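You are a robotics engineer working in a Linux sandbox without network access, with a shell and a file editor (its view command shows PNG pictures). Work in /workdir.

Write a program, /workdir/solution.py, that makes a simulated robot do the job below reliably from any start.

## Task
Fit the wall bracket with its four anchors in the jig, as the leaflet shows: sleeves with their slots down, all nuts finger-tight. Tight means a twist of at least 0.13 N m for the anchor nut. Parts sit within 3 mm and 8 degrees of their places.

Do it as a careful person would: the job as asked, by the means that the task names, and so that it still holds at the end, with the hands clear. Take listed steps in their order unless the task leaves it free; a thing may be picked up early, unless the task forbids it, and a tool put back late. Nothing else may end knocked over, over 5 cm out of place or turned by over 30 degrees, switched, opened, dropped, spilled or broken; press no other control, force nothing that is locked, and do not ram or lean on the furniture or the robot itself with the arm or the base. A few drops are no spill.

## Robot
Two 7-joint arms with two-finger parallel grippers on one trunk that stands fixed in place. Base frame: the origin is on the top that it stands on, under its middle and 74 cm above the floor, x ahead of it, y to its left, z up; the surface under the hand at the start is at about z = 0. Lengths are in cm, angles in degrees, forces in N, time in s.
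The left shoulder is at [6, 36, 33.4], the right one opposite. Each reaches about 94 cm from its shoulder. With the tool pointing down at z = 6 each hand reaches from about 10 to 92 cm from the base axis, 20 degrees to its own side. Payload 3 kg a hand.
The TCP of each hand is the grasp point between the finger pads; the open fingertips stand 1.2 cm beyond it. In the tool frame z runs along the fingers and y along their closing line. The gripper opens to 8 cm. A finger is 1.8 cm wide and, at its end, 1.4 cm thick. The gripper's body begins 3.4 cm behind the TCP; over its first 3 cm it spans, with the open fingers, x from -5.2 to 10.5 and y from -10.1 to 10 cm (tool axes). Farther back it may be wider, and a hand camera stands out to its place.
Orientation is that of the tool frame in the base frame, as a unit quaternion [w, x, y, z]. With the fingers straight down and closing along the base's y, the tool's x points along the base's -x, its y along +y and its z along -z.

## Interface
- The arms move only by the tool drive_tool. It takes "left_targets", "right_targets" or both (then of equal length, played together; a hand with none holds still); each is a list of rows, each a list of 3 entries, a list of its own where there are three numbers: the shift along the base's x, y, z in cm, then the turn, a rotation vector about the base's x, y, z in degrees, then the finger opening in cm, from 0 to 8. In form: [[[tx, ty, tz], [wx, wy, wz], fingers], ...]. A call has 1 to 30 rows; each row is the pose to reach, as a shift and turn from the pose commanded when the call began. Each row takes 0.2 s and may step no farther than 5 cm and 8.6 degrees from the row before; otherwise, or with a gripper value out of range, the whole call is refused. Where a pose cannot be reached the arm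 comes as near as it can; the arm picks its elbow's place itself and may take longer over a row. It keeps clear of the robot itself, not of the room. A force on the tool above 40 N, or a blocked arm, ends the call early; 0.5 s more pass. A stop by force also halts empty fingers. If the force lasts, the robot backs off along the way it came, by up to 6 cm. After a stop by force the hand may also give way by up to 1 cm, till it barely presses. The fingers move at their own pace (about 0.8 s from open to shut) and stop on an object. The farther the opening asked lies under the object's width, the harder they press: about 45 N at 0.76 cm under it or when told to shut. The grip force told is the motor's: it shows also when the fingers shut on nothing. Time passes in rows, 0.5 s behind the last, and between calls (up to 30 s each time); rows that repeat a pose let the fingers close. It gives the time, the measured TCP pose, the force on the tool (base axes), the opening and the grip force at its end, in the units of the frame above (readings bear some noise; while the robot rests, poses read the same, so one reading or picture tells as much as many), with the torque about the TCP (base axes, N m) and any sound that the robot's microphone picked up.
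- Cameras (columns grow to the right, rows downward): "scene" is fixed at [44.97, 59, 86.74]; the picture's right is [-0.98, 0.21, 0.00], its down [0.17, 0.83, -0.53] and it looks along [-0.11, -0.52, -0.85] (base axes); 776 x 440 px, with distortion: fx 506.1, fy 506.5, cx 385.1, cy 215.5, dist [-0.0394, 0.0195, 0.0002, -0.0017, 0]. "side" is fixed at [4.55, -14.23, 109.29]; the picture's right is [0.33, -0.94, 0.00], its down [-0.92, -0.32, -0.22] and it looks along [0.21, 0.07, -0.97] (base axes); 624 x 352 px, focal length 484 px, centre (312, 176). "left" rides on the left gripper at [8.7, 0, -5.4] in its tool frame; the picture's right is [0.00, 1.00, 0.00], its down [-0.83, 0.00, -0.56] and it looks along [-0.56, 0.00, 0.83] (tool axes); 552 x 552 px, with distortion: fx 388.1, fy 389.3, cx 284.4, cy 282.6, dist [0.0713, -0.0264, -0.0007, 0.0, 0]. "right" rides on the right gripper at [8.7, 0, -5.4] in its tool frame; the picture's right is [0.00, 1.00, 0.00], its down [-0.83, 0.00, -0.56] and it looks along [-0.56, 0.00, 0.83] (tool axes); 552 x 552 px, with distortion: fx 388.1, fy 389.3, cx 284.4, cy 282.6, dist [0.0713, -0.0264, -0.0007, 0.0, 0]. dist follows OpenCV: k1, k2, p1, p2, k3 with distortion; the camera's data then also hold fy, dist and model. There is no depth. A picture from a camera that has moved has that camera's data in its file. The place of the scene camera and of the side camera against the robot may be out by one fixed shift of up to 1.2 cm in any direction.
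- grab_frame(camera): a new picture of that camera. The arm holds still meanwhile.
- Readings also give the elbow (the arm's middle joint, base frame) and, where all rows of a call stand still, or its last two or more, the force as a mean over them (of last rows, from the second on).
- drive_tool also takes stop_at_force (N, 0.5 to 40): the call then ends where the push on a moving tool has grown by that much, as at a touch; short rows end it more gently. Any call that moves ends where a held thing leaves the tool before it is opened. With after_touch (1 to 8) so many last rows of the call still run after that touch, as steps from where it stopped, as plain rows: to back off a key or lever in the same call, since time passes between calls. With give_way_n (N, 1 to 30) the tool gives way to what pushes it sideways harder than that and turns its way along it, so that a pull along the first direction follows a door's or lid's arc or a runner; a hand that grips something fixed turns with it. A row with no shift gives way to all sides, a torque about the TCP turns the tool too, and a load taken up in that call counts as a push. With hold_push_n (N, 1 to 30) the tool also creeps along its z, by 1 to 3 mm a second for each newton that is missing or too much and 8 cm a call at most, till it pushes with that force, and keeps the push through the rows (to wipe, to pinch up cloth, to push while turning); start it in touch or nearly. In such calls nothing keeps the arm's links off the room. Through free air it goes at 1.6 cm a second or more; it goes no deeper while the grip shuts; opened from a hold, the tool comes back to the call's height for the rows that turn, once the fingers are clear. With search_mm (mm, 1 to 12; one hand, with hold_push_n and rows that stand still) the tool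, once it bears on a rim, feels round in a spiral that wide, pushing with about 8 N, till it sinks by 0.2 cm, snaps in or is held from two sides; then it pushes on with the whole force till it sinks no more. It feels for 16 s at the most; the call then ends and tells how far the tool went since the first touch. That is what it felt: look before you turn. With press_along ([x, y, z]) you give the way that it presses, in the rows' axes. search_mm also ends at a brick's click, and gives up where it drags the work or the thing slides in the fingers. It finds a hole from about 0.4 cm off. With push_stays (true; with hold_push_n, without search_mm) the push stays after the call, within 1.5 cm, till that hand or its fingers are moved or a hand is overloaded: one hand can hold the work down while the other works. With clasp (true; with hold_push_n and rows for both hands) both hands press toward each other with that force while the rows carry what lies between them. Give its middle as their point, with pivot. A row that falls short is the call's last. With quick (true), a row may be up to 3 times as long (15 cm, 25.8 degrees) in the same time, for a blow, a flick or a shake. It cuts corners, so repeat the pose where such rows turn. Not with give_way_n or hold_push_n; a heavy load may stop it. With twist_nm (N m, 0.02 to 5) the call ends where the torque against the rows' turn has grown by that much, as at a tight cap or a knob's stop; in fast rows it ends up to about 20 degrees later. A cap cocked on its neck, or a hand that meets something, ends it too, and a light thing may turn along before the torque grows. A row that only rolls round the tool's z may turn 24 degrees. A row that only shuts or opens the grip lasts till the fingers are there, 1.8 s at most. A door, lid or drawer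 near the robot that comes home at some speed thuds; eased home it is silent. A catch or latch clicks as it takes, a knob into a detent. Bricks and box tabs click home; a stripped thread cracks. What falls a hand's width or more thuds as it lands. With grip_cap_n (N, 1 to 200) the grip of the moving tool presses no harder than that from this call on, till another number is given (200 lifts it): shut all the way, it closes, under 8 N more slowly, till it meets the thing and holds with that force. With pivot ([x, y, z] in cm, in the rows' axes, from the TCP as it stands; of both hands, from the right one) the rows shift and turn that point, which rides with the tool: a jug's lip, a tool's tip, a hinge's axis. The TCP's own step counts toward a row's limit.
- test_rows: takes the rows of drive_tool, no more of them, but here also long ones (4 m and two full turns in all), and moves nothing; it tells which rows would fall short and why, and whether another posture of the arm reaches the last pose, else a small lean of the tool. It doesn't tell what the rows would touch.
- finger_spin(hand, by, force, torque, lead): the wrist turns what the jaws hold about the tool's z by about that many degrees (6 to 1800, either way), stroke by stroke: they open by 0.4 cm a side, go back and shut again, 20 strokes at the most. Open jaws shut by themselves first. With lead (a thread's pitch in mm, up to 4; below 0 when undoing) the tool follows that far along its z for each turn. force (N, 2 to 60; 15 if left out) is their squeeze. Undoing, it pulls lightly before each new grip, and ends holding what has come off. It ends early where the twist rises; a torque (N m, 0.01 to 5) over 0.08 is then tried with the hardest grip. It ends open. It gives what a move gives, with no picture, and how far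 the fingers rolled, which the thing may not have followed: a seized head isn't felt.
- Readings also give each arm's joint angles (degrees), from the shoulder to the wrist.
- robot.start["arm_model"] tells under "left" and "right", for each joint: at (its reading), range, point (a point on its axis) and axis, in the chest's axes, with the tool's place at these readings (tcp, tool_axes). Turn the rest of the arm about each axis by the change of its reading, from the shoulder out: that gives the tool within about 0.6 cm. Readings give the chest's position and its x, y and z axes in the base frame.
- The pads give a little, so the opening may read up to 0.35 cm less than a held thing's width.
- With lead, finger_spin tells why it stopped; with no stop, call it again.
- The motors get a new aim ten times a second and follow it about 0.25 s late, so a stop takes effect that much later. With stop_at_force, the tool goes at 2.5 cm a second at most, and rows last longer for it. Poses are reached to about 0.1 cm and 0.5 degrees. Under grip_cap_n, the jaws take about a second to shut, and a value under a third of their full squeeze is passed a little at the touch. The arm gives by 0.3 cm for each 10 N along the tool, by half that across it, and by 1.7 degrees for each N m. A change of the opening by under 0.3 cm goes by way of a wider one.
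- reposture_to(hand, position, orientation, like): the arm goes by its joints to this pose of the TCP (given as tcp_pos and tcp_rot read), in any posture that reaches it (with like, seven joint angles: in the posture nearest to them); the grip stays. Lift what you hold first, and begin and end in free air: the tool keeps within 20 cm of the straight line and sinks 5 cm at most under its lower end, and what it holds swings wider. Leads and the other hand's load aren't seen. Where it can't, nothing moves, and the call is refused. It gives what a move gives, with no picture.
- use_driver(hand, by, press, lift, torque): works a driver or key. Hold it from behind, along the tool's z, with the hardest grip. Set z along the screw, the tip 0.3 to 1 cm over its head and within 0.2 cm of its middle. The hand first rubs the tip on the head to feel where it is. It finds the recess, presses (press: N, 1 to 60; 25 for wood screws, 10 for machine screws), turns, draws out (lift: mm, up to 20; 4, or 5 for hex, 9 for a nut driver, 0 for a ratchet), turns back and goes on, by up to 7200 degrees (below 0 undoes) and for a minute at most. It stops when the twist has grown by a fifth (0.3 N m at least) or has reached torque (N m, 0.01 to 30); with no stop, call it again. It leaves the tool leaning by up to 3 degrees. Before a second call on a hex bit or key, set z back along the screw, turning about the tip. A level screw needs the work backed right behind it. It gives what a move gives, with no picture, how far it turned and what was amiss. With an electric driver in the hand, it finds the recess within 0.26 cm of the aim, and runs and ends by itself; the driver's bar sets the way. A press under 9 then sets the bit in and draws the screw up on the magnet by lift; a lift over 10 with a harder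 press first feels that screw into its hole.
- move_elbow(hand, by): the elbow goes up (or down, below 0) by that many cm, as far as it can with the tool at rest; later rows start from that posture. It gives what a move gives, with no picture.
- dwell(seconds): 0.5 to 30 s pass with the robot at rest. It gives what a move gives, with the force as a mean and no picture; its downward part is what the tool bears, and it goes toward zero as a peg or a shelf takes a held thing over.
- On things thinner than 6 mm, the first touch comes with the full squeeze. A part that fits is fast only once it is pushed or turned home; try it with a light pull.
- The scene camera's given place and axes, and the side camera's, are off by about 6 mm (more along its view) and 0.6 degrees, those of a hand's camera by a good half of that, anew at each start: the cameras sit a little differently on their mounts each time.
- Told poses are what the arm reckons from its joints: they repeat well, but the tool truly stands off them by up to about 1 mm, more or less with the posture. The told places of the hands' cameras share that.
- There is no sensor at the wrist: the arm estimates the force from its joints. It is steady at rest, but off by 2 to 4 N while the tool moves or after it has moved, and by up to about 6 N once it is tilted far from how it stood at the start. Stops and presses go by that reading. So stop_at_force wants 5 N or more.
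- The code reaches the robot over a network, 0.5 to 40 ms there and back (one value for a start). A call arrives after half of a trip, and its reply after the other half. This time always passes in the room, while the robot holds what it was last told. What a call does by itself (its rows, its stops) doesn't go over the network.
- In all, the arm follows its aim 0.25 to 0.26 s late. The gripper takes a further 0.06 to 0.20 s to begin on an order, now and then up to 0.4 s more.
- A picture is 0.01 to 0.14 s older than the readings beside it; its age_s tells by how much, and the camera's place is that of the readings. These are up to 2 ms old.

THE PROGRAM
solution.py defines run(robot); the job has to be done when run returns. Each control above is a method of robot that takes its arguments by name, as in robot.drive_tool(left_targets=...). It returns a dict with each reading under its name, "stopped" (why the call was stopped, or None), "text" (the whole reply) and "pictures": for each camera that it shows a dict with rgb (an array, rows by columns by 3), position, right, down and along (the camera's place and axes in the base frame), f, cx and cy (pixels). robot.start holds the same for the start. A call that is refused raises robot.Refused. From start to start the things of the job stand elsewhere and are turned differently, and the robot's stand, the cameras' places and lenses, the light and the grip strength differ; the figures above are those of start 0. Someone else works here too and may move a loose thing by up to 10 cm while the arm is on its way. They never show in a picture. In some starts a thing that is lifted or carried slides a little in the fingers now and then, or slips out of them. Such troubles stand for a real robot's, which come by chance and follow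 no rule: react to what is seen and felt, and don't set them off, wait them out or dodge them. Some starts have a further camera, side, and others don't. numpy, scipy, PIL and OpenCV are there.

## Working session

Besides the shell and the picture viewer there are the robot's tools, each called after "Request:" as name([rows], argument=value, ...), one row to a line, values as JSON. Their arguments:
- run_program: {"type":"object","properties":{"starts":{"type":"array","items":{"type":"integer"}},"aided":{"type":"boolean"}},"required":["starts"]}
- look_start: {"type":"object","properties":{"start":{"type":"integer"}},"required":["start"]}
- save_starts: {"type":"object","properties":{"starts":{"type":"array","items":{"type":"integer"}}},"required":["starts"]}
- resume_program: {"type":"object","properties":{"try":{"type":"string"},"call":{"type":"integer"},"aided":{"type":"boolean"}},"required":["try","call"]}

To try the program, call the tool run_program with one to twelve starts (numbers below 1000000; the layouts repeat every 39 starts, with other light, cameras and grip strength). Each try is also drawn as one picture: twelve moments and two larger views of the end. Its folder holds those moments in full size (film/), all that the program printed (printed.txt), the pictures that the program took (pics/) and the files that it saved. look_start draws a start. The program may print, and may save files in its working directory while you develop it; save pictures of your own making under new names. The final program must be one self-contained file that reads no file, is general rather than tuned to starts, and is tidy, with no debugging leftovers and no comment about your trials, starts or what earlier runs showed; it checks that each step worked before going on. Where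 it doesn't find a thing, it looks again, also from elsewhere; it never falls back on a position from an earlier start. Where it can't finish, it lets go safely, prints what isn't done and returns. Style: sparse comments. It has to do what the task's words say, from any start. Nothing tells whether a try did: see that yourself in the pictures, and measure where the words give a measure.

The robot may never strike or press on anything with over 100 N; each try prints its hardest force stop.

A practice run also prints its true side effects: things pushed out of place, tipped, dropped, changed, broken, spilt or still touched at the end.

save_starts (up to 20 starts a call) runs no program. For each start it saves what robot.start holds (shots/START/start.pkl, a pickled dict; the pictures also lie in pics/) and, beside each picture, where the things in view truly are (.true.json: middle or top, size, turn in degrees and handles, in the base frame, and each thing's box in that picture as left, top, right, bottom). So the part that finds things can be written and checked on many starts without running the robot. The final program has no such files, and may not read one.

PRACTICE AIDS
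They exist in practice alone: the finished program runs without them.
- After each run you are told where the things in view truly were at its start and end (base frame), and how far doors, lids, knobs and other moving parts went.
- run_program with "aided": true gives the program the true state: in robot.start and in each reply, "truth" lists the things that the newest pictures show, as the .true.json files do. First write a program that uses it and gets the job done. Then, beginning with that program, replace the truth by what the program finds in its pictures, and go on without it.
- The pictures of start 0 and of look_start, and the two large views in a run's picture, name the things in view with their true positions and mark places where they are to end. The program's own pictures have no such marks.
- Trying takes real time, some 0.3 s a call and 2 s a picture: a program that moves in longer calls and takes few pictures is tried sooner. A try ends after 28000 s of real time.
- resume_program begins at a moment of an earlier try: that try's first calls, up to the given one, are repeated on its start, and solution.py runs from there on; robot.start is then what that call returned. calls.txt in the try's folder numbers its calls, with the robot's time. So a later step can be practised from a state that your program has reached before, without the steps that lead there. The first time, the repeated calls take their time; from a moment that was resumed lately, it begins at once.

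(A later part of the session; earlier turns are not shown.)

```bash
cd /workdir/dev; cat p6.py p7.py
```

```text
def recognise(tracers, part):
    """A loose part, fitted anew near the place where it was seen before."""
    angles = {'nut': (0, -15, 15, 30), 'bracket': (0, -3, 3)}.get(part.kind, (0,)) if part.tilt < 8 else (0, -4, 4)
    guess = seek(tracers, spun(part, angles), 1.0, close=True)[0]
    seen = refine(tracers, guess, *((0.1, 2.0) if part.tilt > 8 else (0.03, 0.3)))
    seen.score = min(seen.score, seek(tracers[-1:], [seen], 0.1)[0].score + 0.15)
    return seen


def in_fingers(view, held, sagging=0):
    """A held part's pose in the tool frame, fitted anew; sagging is the way in which a bolt may have swung far about the tool's y."""
    tracers, model = [Tracer(view)] + [Tracer(view, golden=True)] * (held.kind == 'bolt'), EDGES[held.kind]
    pivot = held.pos + held.axis * ((PAD - held.pos) @ held.axis if held.kind in RODS else GRIP_AT[held.kind])

    def moved(x):
        swing = turn([x[3], x[4], 0], 1)
        return Part(held.kind, pivot + x[:3] + swing @ (held.pos - pivot), swing @ held.rot @ rz(x[5]))

    def place(x, _):
        part = moved(x).carried(view.tcp, view.rot)
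        return part.rot, part.pos

    def rating(x, shifts=np.zeros((1, 3))):
        shifts = shifts @ view.rot.T
        if held.kind != 'bolt':
            return support(tracers, model, place, x, shifts)
        R, t = place(x, view)
        head = Tracer.sample(tracers[0].smooth, view.project(t + 0.45 * R[:, 2] + np.outer([-0.6, 0.6], view.rot[:, 1]) + shifts[:, None]))
        foreign = (brightness(head) > 0) & (tints(head)[0] < 0.06)
        return np.mean([support(tracers, feature, place, x, shifts) for feature in (head_edges, tip_edges)], 0) - 0.2 * foreign.all(1)

    rod, wide, tried = held.kind in RODS, bool(sagging), []
    offsets = lattice((0.3 + 0.4 * rod * abs(held.axis[0]), 0.06), (0.06 * (not wide), 0.06), (1.0, 0.08))
    slant = np.degrees(np.arctan2(held.axis[0], held.axis[2]))
    pitches = sagging * np.arange(0, 71, 2) if wide else np.arange(-15, 16, 1.5)
    for pitch, spin in itertools.product(pitches, range(-30, 30, 10) if held.kind == 'bolt' else (0,)):
        shifts = offsets @ turn(EY, rod * (slant + pitch)).T
        doubt = (0.05 * norm(offsets * [3, 3, 1]) + 0.004 * abs(pitch)) / (4 if wide else 1)
        scores = rating([0, 0, 0, 0, pitch, spin], shifts) - doubt
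        tried.append((scores.max(), [*shifts[scores.argmax()], 0, pitch, spin]))
    start, spin = np.array(max(tried)[1]), {'bolt': 15, 'bracket': 0.5, 'nut': 2}.get(held.kind, 0.01)
    x = fit(tracers, model, place, start * wide, [0.1, 0.04, 0.3, 0.5, 3, spin], (3, 2.5, 2), start)
    x = x if rating(x)[0] > rating(start)[0] - 0.12 else start
    part = moved(x)
    part.score = rating(x)[0]
    note('  in fingers', held.kind, x, round(part.score, 2), 'grid', np.array(max(tried)[1]), round(max(tried)[0], 2))
    return part


def shows_brass(tracers, sleeve):
    """Whether the bare bolt shows where the sleeve's flank should be."""
    tones = []
    for tracer in tracers:
        flank = 0.8 * around(24, heading(tracer.view.pos - sleeve.pos) - 15)[:3, None] + np.outer(np.linspace(1.5, 5.3, 12), UP)
        pixels = tracer.view.project(flank + sleeve.pos)
        tones += list(tints(tracer.sample(tracer.smooth, pixels))[0][tracer.sample(tracer.free, pixels, cv2.INTER_NEAREST) > 0])
    return len(tones) < 12 or np.median(tones) > 0.04


def is_covered(tracers, bolts):
    """Whether the black bracket shows in place of any of the bolts' ends."""
    ends = np.array([bolt.top + 0.3 * around(6) for bolt in bolts])
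    return np.mean([black(tracer.sample(tracer.smooth, tracer.view.project(ends))) for tracer in tracers], (0, 2)).max() > 0.5


def tip_at(tracers, stud, reach=0.5):
    """The bolt whose threaded end shows near that of the given one."""
    return refine(tracers, seek(tracers, [stud], reach, tip_edges, close=True)[0], 0.02, 0.1, tip_edges)


def perched(tracers, seat):
    """The washer that fits best as one that leans from the plate on the end of this seat's bolt, or lies on that end."""
    tracers = tracers + [Tracer(tracer.view, golden=True) for tracer in tracers]
    guesses = [Part.centred('washer', seat.pos + R @ [0.4, 0, 1.03], R @ turn(EY, 47)) for R in map(rz, range(0, 360, 12))]
    guesses.append(Part('washer', at_height(seat.pos, TIP)))
    return max((refine(tracers, guess, 0.05, 4) for guess in seek(tracers, guesses, 0.48)[:4]), key=lambda part: part.score)


class Job:
    """The work, step by step."""

    def __init__(self, robot):
        readings = dict(robot.start)
        self.arms = left, right = [Arm(robot, hand, readings) for hand in HANDS]
        left.other, right.other = right, left
        self.site = Site()
        self.planner = Planner(self.site, self.arms)
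        self.arm, self.way_out, self.surveys, self.sagging, self.tightened = left, [], 0, 0, {}
        self.setbacks = (Trouble, robot.Refused, ValueError, cv2.error)

    # Getting about

    def swing(self, goal):
        """Goes over the goal by the joints, which keeps the elbow up; tells whether it did."""
        ends = self.planner.swing(self.arm, goal)
        if ends and norm(ends[0][1] - self.arm.pose()[0]) > 1.2:
            self.arm.move(ends[0][1])
        return bool(ends) and self.arm.reposture(*ends[1])

    def swing_near(self, q):
        return self.swing(q) or self.swing(q + (self.arm.hub(q) - q) / 4)

    def cross(self, q, p, R):
        arm = self.arm
        change = np.abs(q - arm.joints())
        if (change[:6].max() > 25 or change[6] > 70) and not self.swing_near(q) and change[:6].max() > 40 and self.swing(arm.hub(q)):
            self.swing_near(q)
        if not arm.is_at(p, R):
            poses = self.planner.flight(arm, q)
            if poses is None:
                raise Unreached('there was no clear way')
            arm.follow(poses + [(p, R)], rest=1)

    def draw_back(self):
        """Takes the hand a little toward the middle of its own reach, and raises the elbow."""
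        arm = self.arm
        p, R = arm.pose()
        shift = 6 * unit(at_height(arm.base + 35 * EX - p, 0))
        if hand_room(self.site.cloud(), (p + shift)[None], R[None], arm.opening)[0] > 0:
            arm.drive([(shift * k / 2, np.zeros(3)) for k in (1, 2)])
        arm.raise_elbow()

    def travel(self, q, p, R):
        """Goes high over the work to the pose p, R, which has the posture q."""
        self.way_out = []
        try:
            self.cross(q, p, R)
        except Unreached:
            self.draw_back()
            self.cross(q, p, R)

    def fly_to(self, p, R):
        """Travels to a pose in free air, if the arm can take it."""
        q, cost = self.planner.rate(self.arm, p[None], R[None], self.arm.opening, self.site.cloud())
        if np.isfinite(cost[0]):
            self.travel(q[0], p, R)
        return np.isfinite(cost[0])

    def withdraw(self):
        """Back up to the travelling height, the way the hand came, or else edging away from the robot."""
        arm = self.arm
        p, R = arm.pose()
        way = [point for point in self.way_out if point[2] > p[2] + 0.05] or [p]
        top = self.site.height(R, arm.opening, arm.held)
        way += [at_height(way[-1], top)] if way[-1][2] < top - 0.1 else []
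        for _ in range(4):
            try:
                arm.follow([(point, R) for point in way], step=3.0, rest=1)
                break
            except Unreached:
                p = arm.pose()[0]
                nearest = min((arm.base, arm.other.base, TRUNK), key=lambda base: norm((p - base)[:2]))
                away = unit(at_height(p - nearest if norm((p - arm.base)[:2]) < 70 else p - nearest + 3 * (arm.base - p), 0))
                way = [at_height(p + 3 * away, top)]
        self.way_out = []

    def go_to_rest(self):
        arm, q = self.arm, self.arm.rest()
        p, R = (value[0] for value in arm.kin.forward(q)[:2])
        if self.surveys:
            self.travel(q, p, R)
        elif not arm.is_at(p, R) and not arm.reposture(q):
            raise Trouble('an arm could not go to its rest')

    def fold_to(self, q):
        arm = self.arm
        if not (arm.reposture(q) or arm.reposture((arm.rest() + PARKED) / 2) and arm.reposture(q)):
            raise Trouble('an arm found no way to or from its parking place')

    def park(self):
        if not self.arm.parked:
            self.go_to_rest()
            self.fold_to(PARKED)
            self.arm.parked = True

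    def use(self, arm):
        """Brings this arm out, and the other one out of its way."""
        if arm is not self.arm:
            self.park()
            self.arm = arm
        if arm.parked:
            self.fold_to(arm.rest())
            arm.parked = False

    # Looking

    def view_from(self, p, R):
        q, solved = self.arm.kin.solve(p[None], R[None], self.arm.seeds(p[None], R[None]), 30)
        return [self.arm.look()] if solved[0] and self.arm.reposture(q[0], p, R) else []

    def view_down(self, camera, pitch=34.3):
        return self.view_from(camera - tool(0, pitch) @ CAMERA_AT, tool(0, pitch))

    def prepare(self):
        """Finds the jig, and measures each hand camera's mount by it."""
        for self.arm in self.arms:
            self.arm.move(at_height(self.arm.pose()[0], 38))
        self.use(self.arms[0])
        for camera in ((38, 4, 48), (30, -8, 46), (30, 20, 46), (44, -16, 48), (44, 26, 48)):
            found = [find_jig(view) for view in self.view_down(np.array(camera, float))]
            if found and found[0][1] > 0.4:
                break
        else:
            raise Trouble('the jig was not found')
        for arm in self.arms:
            self.use(arm)
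            self.measure_mount(found[0][0] if arm is self.arms[0] else self.arms[0].jig)
        self.site.jig = np.mean([arm.jig for arm in self.arms], 0)

    def measure_mount(self, jig):
        arm, views = self.arm, []
        bearing = heading(jig[:3] - arm.kin.base)
        for offset in (0, 25):
            for yaw, pitch, z, back in ((-90, 0, 19, 0), (-20, 0, 19, 0), (50, 0, 19, 0), (110, 0, 19, 0), (170, 0, 19, 0),
                                        (90, 30, 24, 6), (0, 35, 18, 6), (0, -15, 18, -12)):
                yaw = bearing + arm.side * (yaw - offset)
                views += self.view_from(at_height(jig, z) + back * rz(yaw) @ EX, tool(yaw, pitch))
            arm.jig, score = calibrate(views, jig) if len(views) > 4 else (jig, 0)
            note('mount', arm.hand, arm.jig, arm.mount.offset, score, len(views))
            if score > 0.55:
                return
        raise Trouble('the jig was not seen clearly')

    def survey(self, known=()):
        """Looks the whole table over for the parts besides the known ones, from other places each time."""
        site, views = self.site, []
        shift = np.array([(0, 0), (-3, 6), (3, -6), (-5, -3)][self.surveys % 4])
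        for arm in (self.arm, self.arm.other):
            self.use(arm)
            self.go_to_rest()
            ys = [y for y in site.jig[1] + shift[1] + np.arange(-48, 49, 16) if (y > 0) == (arm.side > 0)][::arm.side]
            taken = []
            for x, pitch, row in ((41, 27, ys[::-1]), (24, 34.3, ys)):
                for y in row:
                    taken += self.view_down(np.array([x + shift[0], y, 40.0]), pitch)
            if taken and not self.surveys:
                balance(taken)
            views += taken
        self.surveys += 1
        bases = [(arm.base, 8.0) for arm in self.arms] + [(TRUNK, 6.0)]
        found = Survey(views, [-4, site.jig[1] - 63], [66, site.jig[1] + 63], site.jig, bases, site.fitted.get(('bracket', 0)))
        site.boards.update(found.boards)
        site.leaflet = site.leaflet if found.leaflet is None else found.leaflet

        def look_closer(point):
            site.loose = found.parts[len(site.fitted):]
            return [tracer.view for tracer in self.views_around(point)]

        wanted = {kind: len(site.vacant(kind)) - sum(part.kind == kind for part in known) for kind in KINDS}
        found.find_parts([*site.fitted.values(), *known], wanted, look_closer)
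        site.loose = found.parts[len(site.fitted):]
        note('survey', site.leaflet, site.boards, *site.loose)

    def seated(self, tracers, kind, corner, allowance=0.0):
        """The part as it shows in its place in the jig, or None."""
        seat = self.site.seat(kind, corner, self.arm.jig)
        tracers = [tracer for tracer in tracers if tracer.shows(seat.top)]
        if not tracers or (kind == 'sleeve' and shows_brass(tracers, seat)):
            return None
        guesses = spun(seat, range(0, 60, 10) if kind == 'nut' else (-2, 0, 2) if kind == 'bracket' else (0,))
        guesses += [guess.carried(rise * UP, np.eye(3)) for guess in guesses for rise in (0.5, 1.0) if kind == 'nut']
        model = washer_outline if kind == 'washer' else None
        guess = max(seek(tracers, guesses, 0.25, model), key=lambda guess: guess.score - 0.2 * guess.pos[2])
        part = refine(tracers, guess, 0.1, 0.5, model)
        note('  seated?', kind, corner, part.middle - seat.middle, round(part.score, 2), round(part.tilt, 1), round(wrap(part.yaw - seat.yaw, 60), 1))
        off = norm((part.middle - seat.middle) * [1, 1, kind != 'nut'])
        return part if part.score > LEAST_SEATED[kind] - allowance and off < 0.4 + 4 * allowance else None

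    def watch_tips(self, tracers):
        """Notes how the bolts stand."""
        for corner in range(4):
            socket = placed(CORNERS, self.arm.jig)[corner] + UP * (DECK + self.arm.jig[2])
            watching = [tracer for tracer in tracers if tracer.shows(socket + UP * LENGTH['bolt'])]
            if ('bolt', corner) in self.site.fitted and watching:
                stud = tip_at(watching, Part('bolt', socket + self.site.lean[corner]))
                note('  tip', corner, stud.top - socket, round(stud.score, 2))
                if stud.score > 0.45:
                    self.site.lean[corner] = at_height(stud.top - socket, 0)

    def views_of(self, point, yaws=(0, 80, -80)):
        """Tracers of ever more views of a point with the empty hand."""
        for yaw in heading(point[:3] - self.arm.kin.base) + np.array(yaws):
            if self.fly_to(at_height(point, 21) + 5 * rz(yaw) @ EX, tool(yaw, 12)):
                yield Tracer(self.arm.look())

    def views_around(self, point):
        """Tracers of up to three close views, by the arm that is out or else by the other."""
        tracers = []
        for arm in (self.arm, self.arm.other):
            if len(tracers) < 2 and norm((point - arm.base)[:2]) < 78:
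                self.use(arm)
                with suppress(Unreached):
                    tracers.extend(itertools.islice(self.views_of(point, (0, 80, -80, 140, -140, 40, -40)), 3 - len(tracers)))
        return tracers

    def confirm(self, kind, corner):
        """The part as it shows in its place, from where the hand is or else from more sides."""
        tracers = []
< truncated lines 301-385 >
... not get hold of a {part.kind}')
        except Unreached:
            self.planner.barred.append(grip)
            self.withdraw()
            return False
        except Trouble:
            self.planner.failed.append(grip)
            raise
        p, R = arm.pose()
        held = grip.gripped(part, p, R)
        between = held.middle if grip.width > 5 else held.pos + held.axis * GRIP_AT[part.kind]
        centring = between * [part.kind in (*RODS, 'washer') and not (part.lying or grip.style.shift), 1, 0]
        arm.held, arm.width = Part(part.kind, held.pos - centring, grip.held.rot), arm.read('finger_gap')
        self.sagging = -np.sign(np.cross(EY, held.middle - PAD) @ R[2]) * (part.kind == 'bolt' and part.lying)
        self.site.loose.remove(grip.part)
        self.withdraw()
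        return True

    def check_load(self):
        """Measures how the part lies in the fingers."""
        view = self.arm.look()
        held = in_fingers(view, self.arm.held)
        if self.sagging and held.score < 0.36:
            swung = in_fingers(view, self.arm.held, self.sagging)
            held = swung if swung.score > max(0.33, 0.28 + 0.62 * held.score) else held
        if held.score > 0.3:
            self.arm.held = held
        return view

    def release(self):
        self.arm.let_go(self.arm.width + 0.8)
        self.withdraw()

    def set_aside(self):
        """Sets what is held down on a free piece of the table."""
        arm = self.arm
        self.check_load()
        anyhow = self.planner.placings(arm, arm.held, {0: 0, 25: 1}, arm.pose()[0], None, True)
        found = self.planner.deposit(arm, arm.held, arm.pose()[0]) or next(anyhow, [None])[0]
        if found is None:
            raise Trouble(f'there is no room to set a {arm.held.kind} down')
        p, R, q = found
        note('set aside', arm.held.kind, p, 'pitch', round(np.degrees(np.arcsin(R[2, 0]))))
        self.travel(q, at_height(p, self.site.height(R, arm.opening, arm.held)), R)
        arm.move(p + 1.8 * UP, R)
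        arm.follow([(point, R) for point in steps(p + 1.8 * UP, p - 0.4 * UP, [p[2]])], stop_at_force=6)
        self.site.loose.append(at_rest(arm.held.carried(*arm.pose())))
        self.release()

    def line_up(self, corner):
        """Brings the held part over its place; gives the tool's pose for letting go."""
        arm, kind = self.arm, self.arm.held.kind
        for looks in range(4):
            found = self.planner.insertion(arm, arm.held, corner)
            if found is None:
                raise Trouble(f'a {kind} cannot be brought to its place as it is held')
            p, R, q = found
            if looks and norm(rotvec(R @ arm.pose()[1].T)) < 25:
                return p, R
            aside = 3.0 if R[2, 0] > 0.2 and kind != 'bolt' else 0.0
            self.travel(q, at_height(p - aside * unit(at_height(R[:, 0], 0)), self.site.height(R, arm.opening, arm.held)), R)
            view = self.check_load()
            self.watch_tips([Tracer(view, solid(arm.held.carried(view.tcp, view.rot)))])
        raise Trouble(f'a {kind} keeps shifting in the fingers')

    def lower(self, corner, aside):
        """Lowers the held part into its place, with the aim shifted aside; tells whether it went in."""
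        arm, kind = self.arm, self.arm.held.kind
        p, R = self.line_up(corner)
        p = p + rz(heading(R[:, 1]) - 90) @ at_height(aside, 0)
        entry = p + UP * ((SOCKET_TOP if kind == 'bolt' else TIP) + arm.jig[2] - (p + R @ arm.held.pos)[2])
        arm.move(at_height(p, arm.pose()[0][2]), R)
        arm.settle(entry + 0.45 * UP, R, arm.held.pos)
        here, R = arm.pose()
        beyond = {'bolt': 0.7, 'bracket': 0.5, 'nut': 0.3}.get(kind, 0.0)
        free = arm.follow([(point, R) for point in steps(here, at_height(here, p[2] - beyond), [entry[2], p[2], p[2] - beyond])], stop_at_force=7)
        short = arm.pose()[0][2] - p[2]
        note('  lowered', kind, corner, 'short', round(short, 2), 'off', (arm.pose()[0] - p)[:2])
        if free and beyond > 0.4 and short < 0.15 - beyond:
            return False
        return short < {'sleeve': entry[2] - p[2] - 2.5, 'washer': 0.15}.get(kind, 0.33)

    def install(self, corner):
        """Puts the held part in its place."""
        arm, kind = self.arm, self.arm.held.kind
        for aside in AIMS:
            if self.lower(corner, aside) and (kind != 'nut' or self.start_nut()):
                break
            self.withdraw()
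        else:
            raise Trouble(f'a {kind} did not go into its place')
        checkpoint(self, kind, corner)
        self.site.fitted[kind, corner] = self.site.seat(kind, corner)
        if kind == 'nut':
            self.run_down(at_height(arm.held.carried(*arm.pose()).pos, TIP + arm.jig[2] - 0.2))
        self.release()
        self.confirm(kind, corner)

    # Nuts

    def start_nut(self):
        """Turns the held nut on the bolt's end; tells whether the thread took it."""
        arm = self.arm
        p, angle = arm.pose()[0], min(290, arm.roll_left(arm.joints(), -1) - 15)
        arm.roll(-angle, arm.held.carried(*arm.pose()).pos, -LEAD * angle / 360 * UP)
        note('  started', angle, 'sank', round(p[2] - arm.pose()[0][2], 3), 'of', round(LEAD * angle / 360, 3))
        return p[2] - arm.pose()[0][2] > 0.5 * LEAD * angle / 360

    def squeeze_nut(self, force):
        gap = self.arm.shut(force)
        if not 1.7 < gap < 2.3:
            raise Trouble('a nut is no longer on its bolt')
        return gap

    def run_down(self, foot):
        """Spins the nut whose foot is at this place down, with so light a grip that the fingers ride over it in the end."""
        arm, lowest_start, force = self.arm, SEAT['nut'] + self.arm.jig[2] + 0.1, SPIN_GRIP
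        for _ in range(16):
            arm.let_go(NUT_GAP)
            p, back = arm.pose()[0], np.clip((arm.roll_left(arm.joints(), 1) - 15) // 60 * 60, 0, 300)
            arm.roll(back, p, at_height(foot, max(foot[2], lowest_start) + NUT_HOLD) - p)
            gap = self.squeeze_nut(force)
            if gap > PRIED:
                arm.let_go(NUT_GAP)
                arm.roll(-30, arm.pose()[0])
                gap = self.squeeze_nut(force)
            # The stroke ends with the fingers on the corners of a nut that stands still.
            angle = np.clip((arm.roll_left(arm.joints(), -1) - 45) // 60 * 60 + 30, 30, 270)
            sink = LEAD * angle / 360 * UP
            followed = arm.roll(-angle, arm.pose()[0], -sink) and arm.read('finger_gap') < max(PRIED, gap + 0.05)
            note('  stroke', back, angle, followed, foot, arm.read('finger_gap'), arm.read('grasp_force'), arm.read('ft_force'))
            if followed and foot[2] > lowest_start - 0.45:
                foot = foot - sink
            elif foot[2] < lowest_start + 0.4:
                return
            else:
                force = TIGHTENING_GRIPS[0]
        raise Trouble('a nut does not come down')

    def tighten(self, corner, force):
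        """Turns a nut on until its corners pry the fingers apart against this squeeze."""
        checkpoint(self, 'tighten', corner, force)
        for near in (False, True):
            nut = self.site.fitted['nut', corner]
            arm, q, p, R = self.planner.nut_grip(nut)
            self.use(arm)
            arm.opening = NUT_GAP
            self.travel(q, at_height(p, self.site.height(R, NUT_GAP)), R)
            if not near:
                self.confirm('nut', corner)
        arm.settle(p + 1.3 * UP, R)
        if not arm.descend(p[2], 0.3) and arm.pose()[0][2] > p[2] + 0.3:
            raise Trouble('the fingers met something on the way to a nut')
        gaps = [self.squeeze_nut(force)]
        for k in range(8):
            arm.roll(-12, arm.pose()[0], step=4)
            gaps.append(arm.read('finger_gap'))
            note('  tight', corner, force, k, arm.read('finger_gap'), arm.read('grasp_force'), arm.read('wrist_torque'))
            if gaps[-1] > max(PRIED, min(gaps) + 0.06):
                self.tightened[corner] = force
                break
        else:
            self.run_down(nut.pos)
        arm.let_go(NUT_GAP)
        self.withdraw()

    # The order of the work

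    def move_away(self, parts, limit=LAST_RESORT):
        """Moves one of the parts to a free place; tells whether the hand could get at any."""
        grip = self.planner.best_grip(parts, lambda grip: self.planner.deposit(grip.arm, grip.held, grip.p, grip.part), limit=limit)
        if grip and self.pick(grip):
            self.set_aside()
        return grip is not None

    def blockers(self, part, movable):
        """Those of the movable parts that keep the hand from a part."""
        grip = self.planner.best_grip([part], scenery=[other for other in self.site.parts() if other not in movable])
        if grip is None:
            return []
        path = samples(grip.route)
        turns = np.tile(grip.R, (len(path), 1, 1))
        return [other for other in movable if other is not part and hand_room(solid(other), path, turns, grip.gap).min() <= 0]

    def free(self, parts, bolts=False, depth=2):
        """Moves one of the parts, or else something that keeps the hand from them; standing bolts stay unless bolts is set."""
        if self.move_away(parts):
            return True
        movable = [part for part in self.site.loose if bolts or part.kind != 'bolt' or part.lying]
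        for part in parts if depth else ():
            self.planner.shunned.append(part.middle)
            if self.free(self.blockers(part, movable), bolts, depth - 1):
                return True
            self.planner.shunned.pop()
        return False

    def open_up(self, parts):
        """Counts a fitted part as loose again that shuts one of the parts in; tells whether there is any."""
        site = self.site
        for part in (part for part in parts if part.pos[2] < SEAT['bracket']):
            blockers = self.blockers(part, site.parts())
            stack = [place for place, other in site.fitted.items() if other in blockers]
            for _ in range(2):
                stack += [upper for lower in stack for upper in site.covers(*lower)]
            if stack and all(kind != 'nut' for kind, _ in stack):
                site.loose.append(site.fitted.pop(next(place for place in stack if not site.covers(*place))))
                return True
        return False

    def in_the_way(self):
        """The loose parts that the growing assembly would shut in."""
        site, out = self.site, []
        for part in site.loose:
            if (part.kind != 'bolt' or part.lying or site.on_jig(part)) and not getattr(part, 'cleared', False):
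                near = norm(part.middle[:2] - site.jig[:2]) < 24
                limit = LAST_RESORT if part.kind in ('bolt', 'washer') else 2.2
                if site.on_jig(part) or (near and not self.planner.best_grip([part], scenery=site.assembly(part.kind), limit=limit)):
                    out.append(part)
                else:
                    part.cleared = True
        return out

    def advance(self, kind):
        """One more part of the kind goes into the jig, or something is moved to that end."""
        site, planner = self.site, self.planner
        corner, blocking = site.vacant(kind)[0], self.in_the_way()
        if self.free(blocking):
            return
        parts = [part for part in site.loose if part.kind == kind]
        if not parts:
            raise Trouble(f'a {kind} was not found')
        lost = [part for part in blocking if site.on_jig(part) or not planner.best_grip([part], scenery=site.assembly(part.kind))]
        if self.free(lost, bolts=True) or self.move_away(lost, np.inf) or self.open_up(lost):
            return
        if any(site.on_jig(part) for part in blocking):
            raise Trouble('no hand can get at a part that lies on the jig')
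        for part in blocking:
            part.cleared = True
        grip = planner.best_grip(parts, lambda grip: planner.insertion(grip.arm, grip.held, corner, grip.part), exact=True)
        if grip is None:
            if not (self.free(parts, bolts=True) or self.move_away(parts, np.inf)):
                planner.barred.clear()
                raise Trouble(f'no hand can get at a {kind}')
        elif self.pick(grip):
            self.install(corner)

    def empty_hand(self):
        arm = self.arm
        if arm.held is None and arm.opening < 0.5:
            arm.fingers(max(arm.read('finger_gap'), arm.width) + 1.0)
        if self.surveys:
            self.withdraw()
        if arm.held is not None:
            self.set_aside()

    def recover(self):
        """Gets the hand out and empty, and takes stock."""
        self.empty_hand()
        self.survey(self.inspect() if self.site.fitted else ())

    def next_step(self):
        """Does the next piece of the work; tells whether there was any."""
        if self.site.due():
            self.advance(self.site.due())
            return True
        for force, corner in itertools.product(TIGHTENING_GRIPS, CROSSWISE):
            if self.tightened.get(corner, 0) < force:
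                self.tighten(corner, force)
                return True
        self.inspect()
        return len(self.tightened) < 4

    def assemble(self, step=None):
        troubles, step = 0, step or self.survey
        for _ in range(140):
            try:
                if step() is False:
                    return
                step = self.next_step
            except self.setbacks as trouble:
                troubles, step = troubles + 1, self.recover
                if troubles > 20:
                    raise
                print('Trying again:', trouble)
        raise Trouble('the work makes no headway')

    def undone(self):
        missing = [f'{len(self.site.vacant(kind))} x {kind} not fitted' for kind in KINDS if self.site.vacant(kind)]
        slack = sum(self.tightened.get(corner, 0) < TIGHTENING_GRIPS[-1] for corner in range(4))
        askew = not missing and norm(self.site.lean.mean(0)) > 0.3
        return missing + [f'{slack} x nut not tightened'] * (slack > 0) + ['the bracket stands askew'] * bool(askew)

    def put_down(self):
        """Lowers whatever is still held straight down until it rests, and lets go."""
        if self.arm.held is not None:
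            self.arm.descend(0.0, 0.4, 6)
            self.release()

    def leave(self):
        """Empties the hand and takes it clear of the work."""
        for step in (self.empty_hand, self.put_down, self.park):
            try:
                step()
            except self.setbacks as trouble:
                print('While clearing the hands:', trouble)


def run(robot):
    job = Job(robot)
    try:
        job.prepare()
        job.assemble()
    except Exception as error:
        print('Giving up:', error)
    job.leave()
    print('Not done: ' + '; '.join(job.undone()) if job.undone() else 'The bracket is fitted and its nuts are tight.')
```

```bash
cd /workdir/dev; sed -n 296,390p p6.py
```

```text
        return tracers

    def confirm(self, kind, corner):
        """The part as it shows in its place, from where the hand is or else from more sides."""
        tracers = []
        for tracer in itertools.chain([Tracer(self.arm.look())], self.views_of(self.site.jig)):
            tracers.append(tracer)
            self.watch_tips(tracers)
            part = self.seated(tracers, kind, corner)
            if part:
                self.site.fit(part, corner)
                return
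        raise Trouble(f'a {kind} is not in its place')

    def inspect(self):
        """Finds out anew what is in the jig, as far as it shows; gives the washers that hang on a bolt's end."""
        site, tracers = self.site, list(self.views_of(self.site.jig))
        if not tracers:
            raise Trouble('the jig cannot be looked at')
        self.watch_tips(tracers)
        covered = site.due() == 'bracket' and is_covered(tracers, [site.seat('bolt', corner) for corner in range(4)])
        for kind in ['bracket'] if covered else KINDS[KINDS.index(site.due() or 'nut')::-1]:
            for corner in (corner for corner in site.corners(kind) if not site.covers(kind, corner)):
                part = self.seated(tracers, kind, corner, 0.05 if site.fitted.pop((kind, corner), None) else 0)
                if part:
                    site.fit(part, corner)
                elif kind == 'nut':
                    self.tightened.pop(corner, None)
        hanging = [perched(tracers, site.seat('washer', corner, self.arm.jig)) for corner in site.vacant('washer') if site.due() == 'washer']
        note('  hanging?', *hanging)
        return [part for part in hanging if part.score > 0.36]

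    # Handling

    def approach(self, grip):
        """Brings the open fingers round the part; gives the part as seen, or None if it has to be planned for anew."""
        arm, part, R = grip.arm, grip.part, grip.R
        self.use(arm)
        arm.opening = grip.gap
        self.travel(grip.q, grip.route[-1], R)
        if not arm.can_follow([(point, R) for point in grip.route[-2::-1]]):
            raise Unreached(f'a {part.kind} is out of reach')
        if abs(arm.read('finger_gap') - grip.gap) > 0.2:
            arm.fingers(grip.gap)
        tracers, route = [], grip.route
        for near in (False, True):
            if near:
                self.way_out, above = route[1:], hover(route)
                arm.follow([(point, R) for point in route[-2:1:-1] if point[2] > above[2]] + [(above, R)], rest=1)
            tracers.append(Tracer(arm.look()))
            seen = recognise(tracers, part)
            note('  seen', seen, seen.middle - grip.part.middle)
            awkward = part.kind in RINGS and part.tilt > 20 or self.site.on_jig(part) or grip.cost > LAST_RESORT
            if seen.score < least_score(part) - (0.13 if awkward else 0.05):
                if near or grip.cost < LAST_RESORT:
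                    raise Trouble(f'a {part.kind} is no longer where it was')
                tracers.clear()
                continue
            swing = rz(wrap(seen.yaw - grip.part.yaw, 60) if part.lying or part.kind in ('bracket', 'nut') else 0)
            reverse = part.kind == 'sleeve' and slot_side(tracers, seen) < -0.25 * len(tracers)
            if reverse and not part.lying:
                raise Trouble('a sleeve stands upside down')
            if reverse or norm(seen.middle - grip.part.middle) > 0.6 or norm(rotvec(swing)) > 10:
                self.site.loose[self.site.loose.index(grip.part)] = flipped(seen) if reverse else seen
                self.withdraw()
                return None
            part, R = seen, swing @ grip.R
            route = grip.route + at_height(seen.middle + swing @ (grip.p - grip.part.middle) - grip.p, 0)
        self.way_out = route[1:]
        if not grip.style.skew and hand_room(self.site.cloud(grip.part), route[:1], R[None], grip.gap)[0] < 0.15:
            arm.fingers(grip.width + NARROW)
        arm.follow([(point, R) for point in (hover(route), route[1])], step=1.0, stop_at_force=10)
        arm.follow([(point, R) for point in steps(route[1], route[0], [route[0][2]])], rest=1, stop_at_force=10)
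        if arm.pose()[0][2] > route[0][2] + 0.2:
            raise Trouble(f'the fingers met something on the way to a {part.kind}')
        return part

    def pick(self, grip):
        """Takes a part and lifts it; tells whether it was where the plan had it."""
        note('pick', grip.arm.hand, grip.part, 'yaw', round(heading(grip.R[:, 1]) - 90), 'pitch', round(np.degrees(np.arcsin(grip.R[2, 0]))), 'cost', round(grip.cost, 2), grip.q)
        try:
            part = self.approach(grip)
            if part is None:
                return False
            arm = self.arm
            if grip.style.pinch:
                arm.descend(arm.pose()[0][2] - 0.6, 0.08, 6)
                arm.move(arm.pose()[0] + 0.02 * UP)
            if not -0.3 < arm.shut() - grip.width < 0.35:
                raise Trouble(f'the fingers did not get hold of a {part.kind}')
        except Unreached:
            self.planner.barred.append(grip)
            self.withdraw()
            return False
        except Trouble:
```

```bash
cd /workdir/dev; cat p3.py
```

```text
def brightness(image):
    return image.mean(-1)


def tints(image):
    """Yellowness and redness, free of the brightness."""
    r, g, b = np.moveaxis(image, -1, 0)
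    total = r + g + b + 40
    return (r + g - 2 * b) / total, 2 * (r - g) / total


def mean_over(raster, kernel):
    return cv2.filter2D(raster, -1, (kernel / kernel.sum()).astype(np.float32), borderType=cv2.BORDER_REPLICATE)


def band(grid, inner, outer, toward=None):
    """A ring kernel, or a quarter of it."""
    n = int(outer * grid.scale + 1.5)
    offsets = np.moveaxis(np.mgrid[-n:n + 1, -n:n + 1], 0, -1)
    r = norm(offsets)
    kernel = np.clip(r - inner * grid.scale + (0.5 if inner else 1), 0, 1) * np.clip(outer * grid.scale - r + 0.5, 0, 1)
    return kernel if toward is None else kernel * (np.abs(wrap(heading(offsets) - toward)) <= 45)


def oblong(grid, half, yaw, reach, middle=(0, 0)):
    n = int(reach * grid.scale + 1.5)
    local = np.moveaxis(np.mgrid[-n:n + 1, -n:n + 1], 0, -1) @ rz(yaw)[:2, :2] - np.multiply(middle, grid.scale)
    return np.clip(np.multiply(half, grid.scale) - np.abs(local) + 0.5, 0, 1).prod(-1)


def peaks(grid, raster, least, apart, most=12):
    top = (raster == maximum_filter(raster, int(2 * apart * grid.scale) | 1)) & (raster > least)
    cells = []
    for cell in sorted(np.argwhere(top), key=lambda c: -raster[tuple(c)]):
        if len(cells) < most and all(norm(cell - other) > apart * grid.scale for other in cells):
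            cells.append(cell)
    return [(grid.place(c), tuple(c)) for c in cells]


def mosaic(tracers, grid, z):
    """The median picture of the level z."""
    stack = np.array([np.where(valid[..., None] > 0, image, 999).astype(np.int16)
                      for image, valid in (t.view.flatten(grid, z, t.free) for t in tracers)])
    stack.sort(0)
    count = (stack[..., 0] < 999).sum(0)
    middle = [np.take_along_axis(stack, k[None, ..., None], 0)[0] for k in (np.maximum(count - 1, 0) // 2, count // 2 % len(tracers))]
    return np.where(count[..., None] > 0, (middle[0] + middle[1]) / 2, 0).astype(np.float32)


def find_jig(view):
    """The jig by its four dark rings: x, y, z, yaw and a score."""
    grid = Grid([8, -45], [60, 50], 4)
    image, valid = view.flatten(grid, SOCKET_TOP - 0.3, view.open_area())
    light = np.log(brightness(image) + 10)
    outside = np.min([mean_over(light, band(grid, 2.2, 2.7, a)) for a in range(0, 360, 90)], 0)
    rings = np.clip(outside - mean_over(light, band(grid, 1.2, 1.7)), 0, 0.7) * cv2.erode(valid, np.ones((13, 13)))
    places = grid.places()
    best = (None, 0)
    for yaw in range(-90, 90, 3):
        score = np.sort([grid.read(rings, places + (rz(yaw) @ c)[:2]) for c in CORNERS], 0)[:3].mean(0)
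        if score.max() > best[1]:
            best = np.r_[places.reshape(-1, 2)[score.argmax()], 0, yaw], score.max()
    return best


def brass(image):
    yellow, red = tints(image)
    return np.clip((yellow - np.maximum(red, 0) - 0.15) / 0.15, 0, 1)


def glare(image):
    return np.clip((image[..., 0] - 170) / 30, 0, 1)


def black(image):
    return np.clip((85 - brightness(image)) / 30, 0, 1) * np.clip((tints(image)[1] + 0.14) / 0.08, 0, 1) * (brightness(image) > 0)


def steel(image):
    return np.clip(image[..., 2] - image[..., 0], 12, 55) / 22


def radial(grid, raster, radius, soft):
    """How evenly a raster rises outward across a circle, from -1 to 1."""
    slope = np.gradient(cv2.GaussianBlur(raster, (0, 0), 0.6))
    size, kernel = np.hypot(*slope) + soft, band(grid, radius - 0.09, radius + 0.09)
    out = unit(np.moveaxis(np.indices(kernel.shape) - len(kernel) // 2, 0, -1))
    return sum(cv2.filter2D(s / size, -1, (kernel * out[..., k] / kernel.sum()).astype(np.float32)) for k, s in enumerate(slope))


def sweep(yaws, response):
    """The best response over the yaws at each cell, and its yaw."""
    responses = np.array([response(yaw) for yaw in yaws])
    return responses.max(0), np.array(yaws)[responses.argmax(0)]


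def block(grid, raster, half, yaw, margin=1.0, middle=(0, 0), open_side=0.0):
    """How much an oblong stands out from its surroundings; open_side leaves out the margin beyond its +x side."""
    reach = norm(np.add(half, margin) + np.abs(middle))
    inside = oblong(grid, half, yaw, reach, middle)
    outside = oblong(grid, np.add(half, [margin - open_side / 2, margin]), yaw, reach, np.subtract(middle, [open_side / 2, 0])) - inside
    return cv2.filter2D(raster, -1, (inside / inside.sum() - outside / outside.sum()).astype(np.float32))


def disc(radius):
    return cv2.getStructuringElement(cv2.MORPH_ELLIPSE, (2 * int(radius) + 1,) * 2)


def slender(view, mask):
    """How much each pixel stands out as part of a narrow thing of the mask's colour."""
    scale = view.focal[0] * abs(view.axes[2, 2]) / (view.pos[2] - 2)
    raster = cv2.morphologyEx(mask(cv2.GaussianBlur(view.image(), (0, 0), 0.08 * scale)), cv2.MORPH_CLOSE, disc(0.45 * scale))
    return np.clip(cv2.morphologyEx(raster, cv2.MORPH_TOPHAT, disc(1.4 * scale)) / 0.6, 0, 1)


def brass_share(tracers, part):
    """How much of a bolt's shank, or of a nut or washer, shows as brass in the views."""
    shares, own = [], np.outer(np.linspace(2.6, 9.1, 14), UP) if part.kind == 'bolt' else 0.85 * around(12) + UP * LENGTH[part.kind] / 2
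    for tracer in tracers:
        pixels = tracer.view.project(own @ part.rot.T + part.pos)[None]
        seen = tracer.sample(tracer.free, pixels, cv2.INTER_NEAREST) > 0
        shares += list(tracer.sample(cv2.dilate(brass(tracer.smooth), disc(1)), pixels)[seen])
    return np.mean(shares) if shares else 0.0


def on_its_side(yaw, rise=0.0):
    return rz(yaw) @ turn(EY, 90 - rise)


def laid(kind, p, yaw, floor=0.0):
    """A bolt, sleeve or nut on its side."""
    return Part.centred(kind, at_height(p, floor + (0.8 if kind in RODS else 0.95)), on_its_side(yaw, -2.4 * (kind == 'bolt')))


def leaning(kind, p, floor):
    """Ways in which a washer or nut may lean on something at this place."""
    out = []
    for tilt, yaw, spin in itertools.product((22, 45, 68), range(0, 360, 36), (0, 30) if kind == 'nut' else (0,)):
        R = rz(yaw) @ turn(EY, tilt) @ rz(spin)
        out.append(Part.centred(kind, at_height(p, floor + RADIUS[kind] * norm(R[:2, 2]) + LENGTH[kind] / 2 * R[2, 2]), R))
    return out


def within(p, place, half):
    """Whether points lie in the oblong that has its middle and yaw at place."""
    return (np.abs((np.asarray(p)[..., :2] - place[:2]) @ rz(place[3])[:2, :2]) < half).all(-1)


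BOARDS = {'washers': (np.array([5.0, 10.5]), DECK), 'rack': (np.array([2.5, 10.5]), 3.2), 'pegs': (np.array([2.5, 10.5]), DECK)}
STATIONS = np.outer([-7.5, -2.5, 2.5, 7.5], EY)
LEAFLET_HALF, LEAFLET_SLOPE = np.array([10.5, 21.0]), 57.0
LEAST_SEATED = {'bolt': 0.36, 'sleeve': 0.33, 'bracket': 0.35, 'washer': 0.57, 'nut': 0.48}
LEAST_SCORE = {'bolt': 0.32, 'sleeve': 0.42, 'bracket': 0.35, 'washer': 0.48, 'nut': 0.45}


def least_score(part):
    """Brass shows only faintly against the wood of the rack."""
    return LEAST_SCORE[part.kind] - 0.08 * (part.kind == 'bolt' and not part.lying and part.pos[2] > DECK / 2)


def board_edges(name):
    half, top = BOARDS[name]
    holes = [circle(1.17, top, 1, 12, p) for p in STATIONS if name == 'rack']
    edges = np.vstack([slab(half, top, np.zeros(3), 0, 24)] + holes)
    return lambda eye: edges


class Survey:
    """Finds the things on the table in a set of views."""

    def __init__(self, views, low, high, jig, bases, plate=None):
        self.tracers, self.past_plate, self.plate = [], [], plate
        self.add(views)
        self.grid, self.rough, self.levels = Grid(low, high, 6), Grid(low, high, 3), {}
        self.jig, self.boards, self.parts = jig, {}, []
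        self.leaflet = self.find_leaflet()
        places = self.grid.places()
        self.table = np.all([norm(places - base[:2]) > radius for base, radius in bases], 0) & (places[..., 0] < 63)
        if self.leaflet is not None:
            self.table &= ~within(places, self.leaflet, LEAFLET_HALF)
        self.find_boards()

    def add(self, views):
        self.tracers += [Tracer(view) for view in views]
        self.past_plate += [Tracer(view, solid(self.plate)) for view in views if self.plate]

    def find_parts(self, known, wanted, look_closer):
        """Adds parts to the known ones, up to the wanted number of each kind; look_closer gives more views of a place."""
        self.parts, standing = list(known), {}

        def fills_a_gap(part, margin):
            return wanted[part.kind] and part.score > least_score(part) + margin and not self.taken(part.middle)

        def adopt(parts, margin=0.0):
            for part in (part for part in sorted(parts, key=lambda part: -part.score) if fills_a_gap(part, margin)):
                if part.tilt > 6 and part.kind != 'bracket' or part.kind in RINGS and part.score < 0.56:
                    self.add(look_closer(part.middle))
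                    note('  doubtful', part)
                    part = self.stray(part.kind, part.middle, [part]) if part.kind in RODS else self.ring(part.middle[:2], [part])
                    note('  relocated', part)
                if fills_a_gap(part, -0.05):
                    self.parts.append(part)
                    wanted[part.kind] -= 1

        for kind, finder in (('bolt', self.standing_bolts), ('bracket', self.bracket), ('sleeve', self.standing_sleeves)):
            standing[kind] = list(finder()) if wanted[kind] else []
            adopt(standing[kind], 0.09 * (kind in RODS))
        for kind in RODS:
            count = None
            while wanted[kind] and len(self.parts) != count:
                count = len(self.parts)
                adopt(standing[kind] + self.strays(kind))
        adopt(self.rings() if any(wanted[kind] for kind in RINGS) else ())
        for place in (place for name, place in self.boards.items() if name == 'washers'):
            washers = [part.pos - place[:3] for part in self.parts if part.kind == 'washer' and within(part.pos, place, BOARDS['washers'][0])]
            place[3] += 180 * (sum(p @ rz(place[3]) @ EX for p in washers) < 0)

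    def sights(self, z):
        """The tracers for things at this height, which a fitted bracket may hide."""
        return self.past_plate if self.plate and z < self.plate.pos[2] else self.tracers

    def level(self, z):
        if z not in self.levels:
            self.levels[z] = mosaic(self.sights(z), self.grid, z)
        return self.levels[z]

    def taken(self, p, room=1.3):
        """Whether a part that was found before fills this place."""
        for part in self.parts:
            if part.kind == 'bracket':
                if p[2] < part.pos[2] + 0.5 and part.pos[2] < 5 and within(p, np.r_[part.pos, part.yaw], PLATE_HALF):
                    return True
            else:
                along = np.clip((p - part.pos) @ part.axis, -2 * (not part.lying), LENGTH[part.kind] + 2 * (not part.lying))
                if norm(p - part.pos - along * part.axis) < room:
                    return True
        return False

    def on_plate(self, p):
        """Whether places lie on the fitted bracket, off its bolts."""
        bolts = self.jig[:2] + (CORNERS @ rz(self.jig[3]).T)[:, :2]
        return bool(self.plate) & within(p, self.jig, PLATE_HALF) & (norm(p[..., None, :2] - bolts).min(-1) > 1.3)

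    def floors(self, p):
        """The levels on which a thing may rest at this place."""
        out = {0.0}
        if within(p, self.jig, JIG_HALF + 0.5):
            out = {DECK} | (out if not within(p, self.jig, JIG_HALF - 0.5) else set())
        if self.on_plate(p):
            out.add(SEAT['washer'])
        for name, place in self.boards.items():
            half, top = BOARDS[name]
            if within(p, place, half + 0.5):
                out = {top} | (out if not within(p, place, half - 0.5) else set()) | ({RAIL} if name == 'washers' else set())
        return sorted(out)

    def rack_holes(self):
        return placed(STATIONS, self.boards['rack']) if 'rack' in self.boards else ()

    def watching(self, p, most=4):
        """The nearest views that show a point."""
        return sorted((t for t in self.sights(p[2]) if t.shows(p)), key=lambda t: norm(t.view.pos - p))[:most]

    def best(self, guesses, reach=0.4, tries=1, **freedom):
        """The guess that the views bear out best, fitted."""
        tracers = self.watching(guesses[0].middle)
        if not tracers:
            return guesses[0]
        return max((refine(tracers, guess, **freedom) for guess in seek(tracers, guesses, reach)[:tries]), key=lambda part: part.score)

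    def find_leaflet(self):
        image = self.level(0.7)[::2, ::2]
        white = np.clip((brightness(image) - 110) / 30, 0, 1) * np.clip(2 - np.abs(tints(image)[1] + 0.03) / 0.06, 0, 1)
        white *= np.clip(2 - np.abs(tints(image)[0]) / 0.08, 0, 1)
        score, yaws = sweep(range(-40, 41, 2), lambda yaw: block(self.rough, white, (0.8, 21), yaw, 1.0, (0.8, 0), 1.0))
        for p, cell in peaks(self.rough, score * (self.rough.places()[..., 0] > 30), 0.4, 5, 1):
            return np.r_[at_height(p, 0) + rz(yaws[cell]) @ EX * LEAFLET_HALF[0], yaws[cell]]

    def find_boards(self):
        wood = np.clip((tints(self.level(2.1)[::2, ::2])[0] - 0.12) / 0.08, 0, 1) * self.table[::2, ::2]
        for names in (['washers'], ['rack', 'pegs'], ['rack', 'pegs']):
            names = [name for name in names if name not in self.boards]
            half = BOARDS[names[0]][0]
            score, yaws = sweep(range(-90, 90, 3), lambda yaw: block(self.rough, wood, half, yaw))
            for p, cell in peaks(self.rough, score, 0.55, 5, 1):
                fits, tracers = {}, self.watching(at_height(p, 1), 6)
                for name in names if tracers else ():
                    x = fit(tracers, board_edges(name), upright, [*p, 0, yaws[cell]], [1, 1, 0.05, 3], (7, 5, 3, 2))
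                    fits[support(tracers, board_edges(name), upright, x)[0]] = name, x
                    wood *= ~within(self.rough.places(), x, half + 0.3)
                if fits:
                    self.boards.update([fits[max(fits)]])

    def standing_bolts(self):
        columns = np.min([mean_over(brass(self.level(z)), band(self.grid, 0, 0.45)) for z in (6.0, 7.2, 10.0)], 0)
        columns -= 0.5 * mean_over(brass(self.level(10.0)), band(self.grid, 0.8, 1.2))
        for p, _ in peaks(self.grid, columns * self.table, 0.3, 1.5, 10):
            floors = [DECK] if any(norm(hole[:2] - p) < 1 for hole in self.rack_holes()) else self.floors(p)
            if not self.taken(at_height(p, 6)):
                part = self.best([Part('bolt', at_height(p, floor)) for floor in floors])
                part.score -= 2 * max(0.85 - brass_share(self.watching(part.middle, 6), part), 0)
                yield part

    def standing_sleeves(self):
        for floor in (0.0, DECK):
            image = self.level(floor + LENGTH['sleeve'])
            ring = radial(self.grid, np.log(brightness(image) + 20), 0.6, 0.03)
            ring -= mean_over(np.clip(tints(image)[0] * 5, 0, 1), band(self.grid, 0.6, 0.8))
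            for p, _ in peaks(self.grid, ring * self.table, 0.3, 1.5, 16):
                if floor in self.floors(p) and not self.taken(at_height(p, 4)):
                    yield self.best([Part('sleeve', at_height(p, floor))], 0.25)

    def stack(self, kind, tracers, grid, heights):
        """For each height, how much the views agree on something slender of the kind's colour, besides the known parts."""
        total, count = np.zeros((2, len(heights), *grid.shape), np.float32)
        for view in (tracer.view for tracer in tracers):
            free = view.open_area()
            for part in self.parts:
                cv2.fillConvexPoly(free, cv2.convexHull(view.project(solid(part)).astype(np.int32)), 0)
            free = cv2.erode(free, disc(2))
            raster = np.dstack([slender(view, brass if kind == 'bolt' else steel) * free, free])
            for k, z in enumerate(heights):
                flat = cv2.remap(raster, view.pixels(grid, z), None, cv2.INTER_LINEAR)
                total[k] += flat[..., 0]
                count[k] += flat[..., 1]
        return total / np.maximum(count, 1.4)

    def stray(self, kind, p, earlier=()):
        """The bolt or sleeve that lies or leans near this point, at whatever height."""
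        grid, heights, half = Grid(p[:2] - 10, p[:2] + 10, 4), np.arange(0, 11, 0.5), LENGTH[kind] / 2
        stack = self.stack(kind, self.watching(p, 6), grid, heights)
        along, weights = np.r_[np.linspace(0.4 - half, half - 0.4, 9), -half - 0.5, half + 0.5], np.r_[[1 / 9] * 9, -0.2, -0.2]

        def agreement(middles, R):
            points = middles + along[:, None, None] * R[:, 2]
            cells = [points[..., 2] * 2, *np.moveaxis(grid.cell(points), -1, 0)]
            return weights @ map_coordinates(stack, cells, order=1, mode='nearest') * (points[0, :, 2] > 0.4)

        middles, guesses = lattice((3, 0.3), (3, 0.3), (2.8, 0.35)) + at_height(p, 3.45), []
        middles = middles[np.argsort(-map_coordinates(stack, [middles[:, 2] * 2, *grid.cell(middles).T], order=1))[:900]]
        for R in (on_its_side(yaw, slope) for slope in range(0, 81, 8) for yaw in range(0, 360 if slope else 180, 6)):
            scores = agreement(middles, R)
            guesses.append(Part.centred(kind, middles[scores.argmax()], R, scores.max() - 0.05 * R[2, 2]))
        guesses = sorted(guesses, key=lambda part: -part.score)[:4]
        note('   stray', p, *guesses[:2])
        agreed = guesses[0].score
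        if agreed < 0.66:
            return Part(kind, p)
        tracers = self.watching(p, 7)
        guesses = seek(tracers, guesses + [flipped(guess) for guess in guesses], 0.4) + list(earlier)
        fits = [refine(tracers, refine(tracers, guess, 0.4, 5), 0.3, 4) for guess in guesses]
        part = max(fits, key=lambda part: part.score + 0.5 * agreement(part.middle[None], part.rot)[0])
        floors = {self.floors(place)[-1] for place in (part.pos, part.middle, part.top)}
        if len(floors) == 1:
            level = refine(tracers, seek(tracers, [laid(kind, part.middle, part.yaw, min(floors))])[0], 0.1, 1)
            part = level if level.score > part.score - 0.07 and abs(level.middle[2] - part.middle[2]) < 0.7 else part
        part.score += (agreed - 0.8) / 2
        return flipped(part) if kind == 'sleeve' and slot_side(tracers, part) < 0 else part

    def strays(self, kind):
        stack = self.stack(kind, self.tracers, self.rough, (0.8, 2.2, 3.8, 5.2))
        bars = np.max([sweep(range(0, 180, 10), lambda yaw: mean_over(layer, oblong(self.rough, (2.6, 0.4), yaw, 3)))[0] for layer in stack], 0)
        places = [at_height(p, 2) for p, _ in peaks(self.rough, bars * self.table[::2, ::2], 0.45, 4, 6)]
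        holes = [*self.rack_holes(), *placed(CORNERS, self.jig)] if kind == 'bolt' else ()
        places += [hole + 4 * UP for hole in holes if not self.taken(hole + 4 * UP)]
        return [self.stray(kind, p) for p in places]

    def blobs(self, mask, radius, least, most):
        responses = []
        for z, area in ((0.7, self.table), (2.1, self.table), (9.8, self.on_plate(self.grid.places()))):
            raster = mask(self.level(z))
            outside = [mean_over(raster, band(self.grid, 1.5, 2.0, a)) for a in range(0, 360, 90)]
            responses.append(area * (mean_over(raster, band(self.grid, 0, radius)) - (np.max if mask is glare else np.mean)(outside, 0)))
        return peaks(self.grid, np.max(responses, 0), least, 1.5, most)

    def ring(self, p, earlier=()):
        """The nut or washer that lies, leans or stands on its edge at this place."""
        floors = [floor for floor in self.floors(p) if not self.taken(at_height(p, floor + 0.5), 1.7)]
        floors = [floor for floor in floors if self.watching(at_height(p, floor + 0.5))][::-1]
        if not floors:
            return Part('nut', at_height(p, 0))
        guesses = [Part('washer', at_height(p, floor)) for floor in floors]
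        part = self.best(guesses + [Part('nut', at_height(p, floor), rz(a)) for floor in floors for a in range(0, 60, 15)], 0.5)
        free, tracers = [self.best([guess], 0.1, rise=0.3, lean=15) for guess in (part, *earlier)], self.watching(part.middle)
        others = [other for other in free if other.pos[2] > part.pos[2] + (0.05 if other.tilt > 8 else 0.2) or other.tilt > 20]
        if part.score < 0.65 and brass_share(tracers, part) > 0.3:
            others.append(self.best([laid('nut', p, yaw, floor) for floor in floors for yaw in range(0, 180, 20)], 0.5))
            propped = [self.best(leaning(kind, p, floors[-1]), 0.6, 3, rise=0.3, lean=12) for kind in RINGS if len(tracers) > 1]
            others += [other for other in propped if other.tilt > 17 and brass_share(tracers, other) > 0.6]
        return max([part] + others, key=lambda other: other.score + 0.03 * (other is part) + 0.04 * (other.tilt > 85))

    def rings(self):
        return [self.ring(p) for p, _ in self.blobs(brass, 1.15, 0.15, 24) + self.blobs(glare, 1.05, 0.25, 8)]

    def bracket(self):
        """The bracket on the table or on the bolts' ends, flat or propped up."""
        over_jig = norm(self.rough.places() - self.jig[:2]) < 9
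        for floors, area, rising in (((0, DECK), 1, 1), ((TIP,), over_jig, -1)):
            mask = (black(self.level(floors[0] + 0.7)) * self.table)[::2, ::2]
            score, yaws = sweep(range(0, 180, 5), lambda yaw: block(self.rough, mask, PLATE_HALF, yaw))
            for p, cell in peaks(self.rough, score * area, 0.3, 5, 1):
                guesses = [Part('bracket', at_height(p, floor), rz(yaws[cell] + a)) for floor in floors for a in range(-4, 5, 2)]
                part = self.best(guesses, 0.7)
                tracers, fits = self.watching(part.middle), [part]
                for way, angle in itertools.product(around(8), (8, 22, 38)) if tracers and part.score < 0.52 else ():
                    guess = Part('bracket', at_height(part.pos, floors[0] + rising * angle / 9), part.rot @ turn(way, angle))
                    fits.append(refine(tracers, refine(tracers, guess, 1, 10, reaches=(24, 20, 16, 12, 9, 6)), 0.5, 5))
                yield max(fits, key=lambda other: other.score + 0.08 * (other is part))
```

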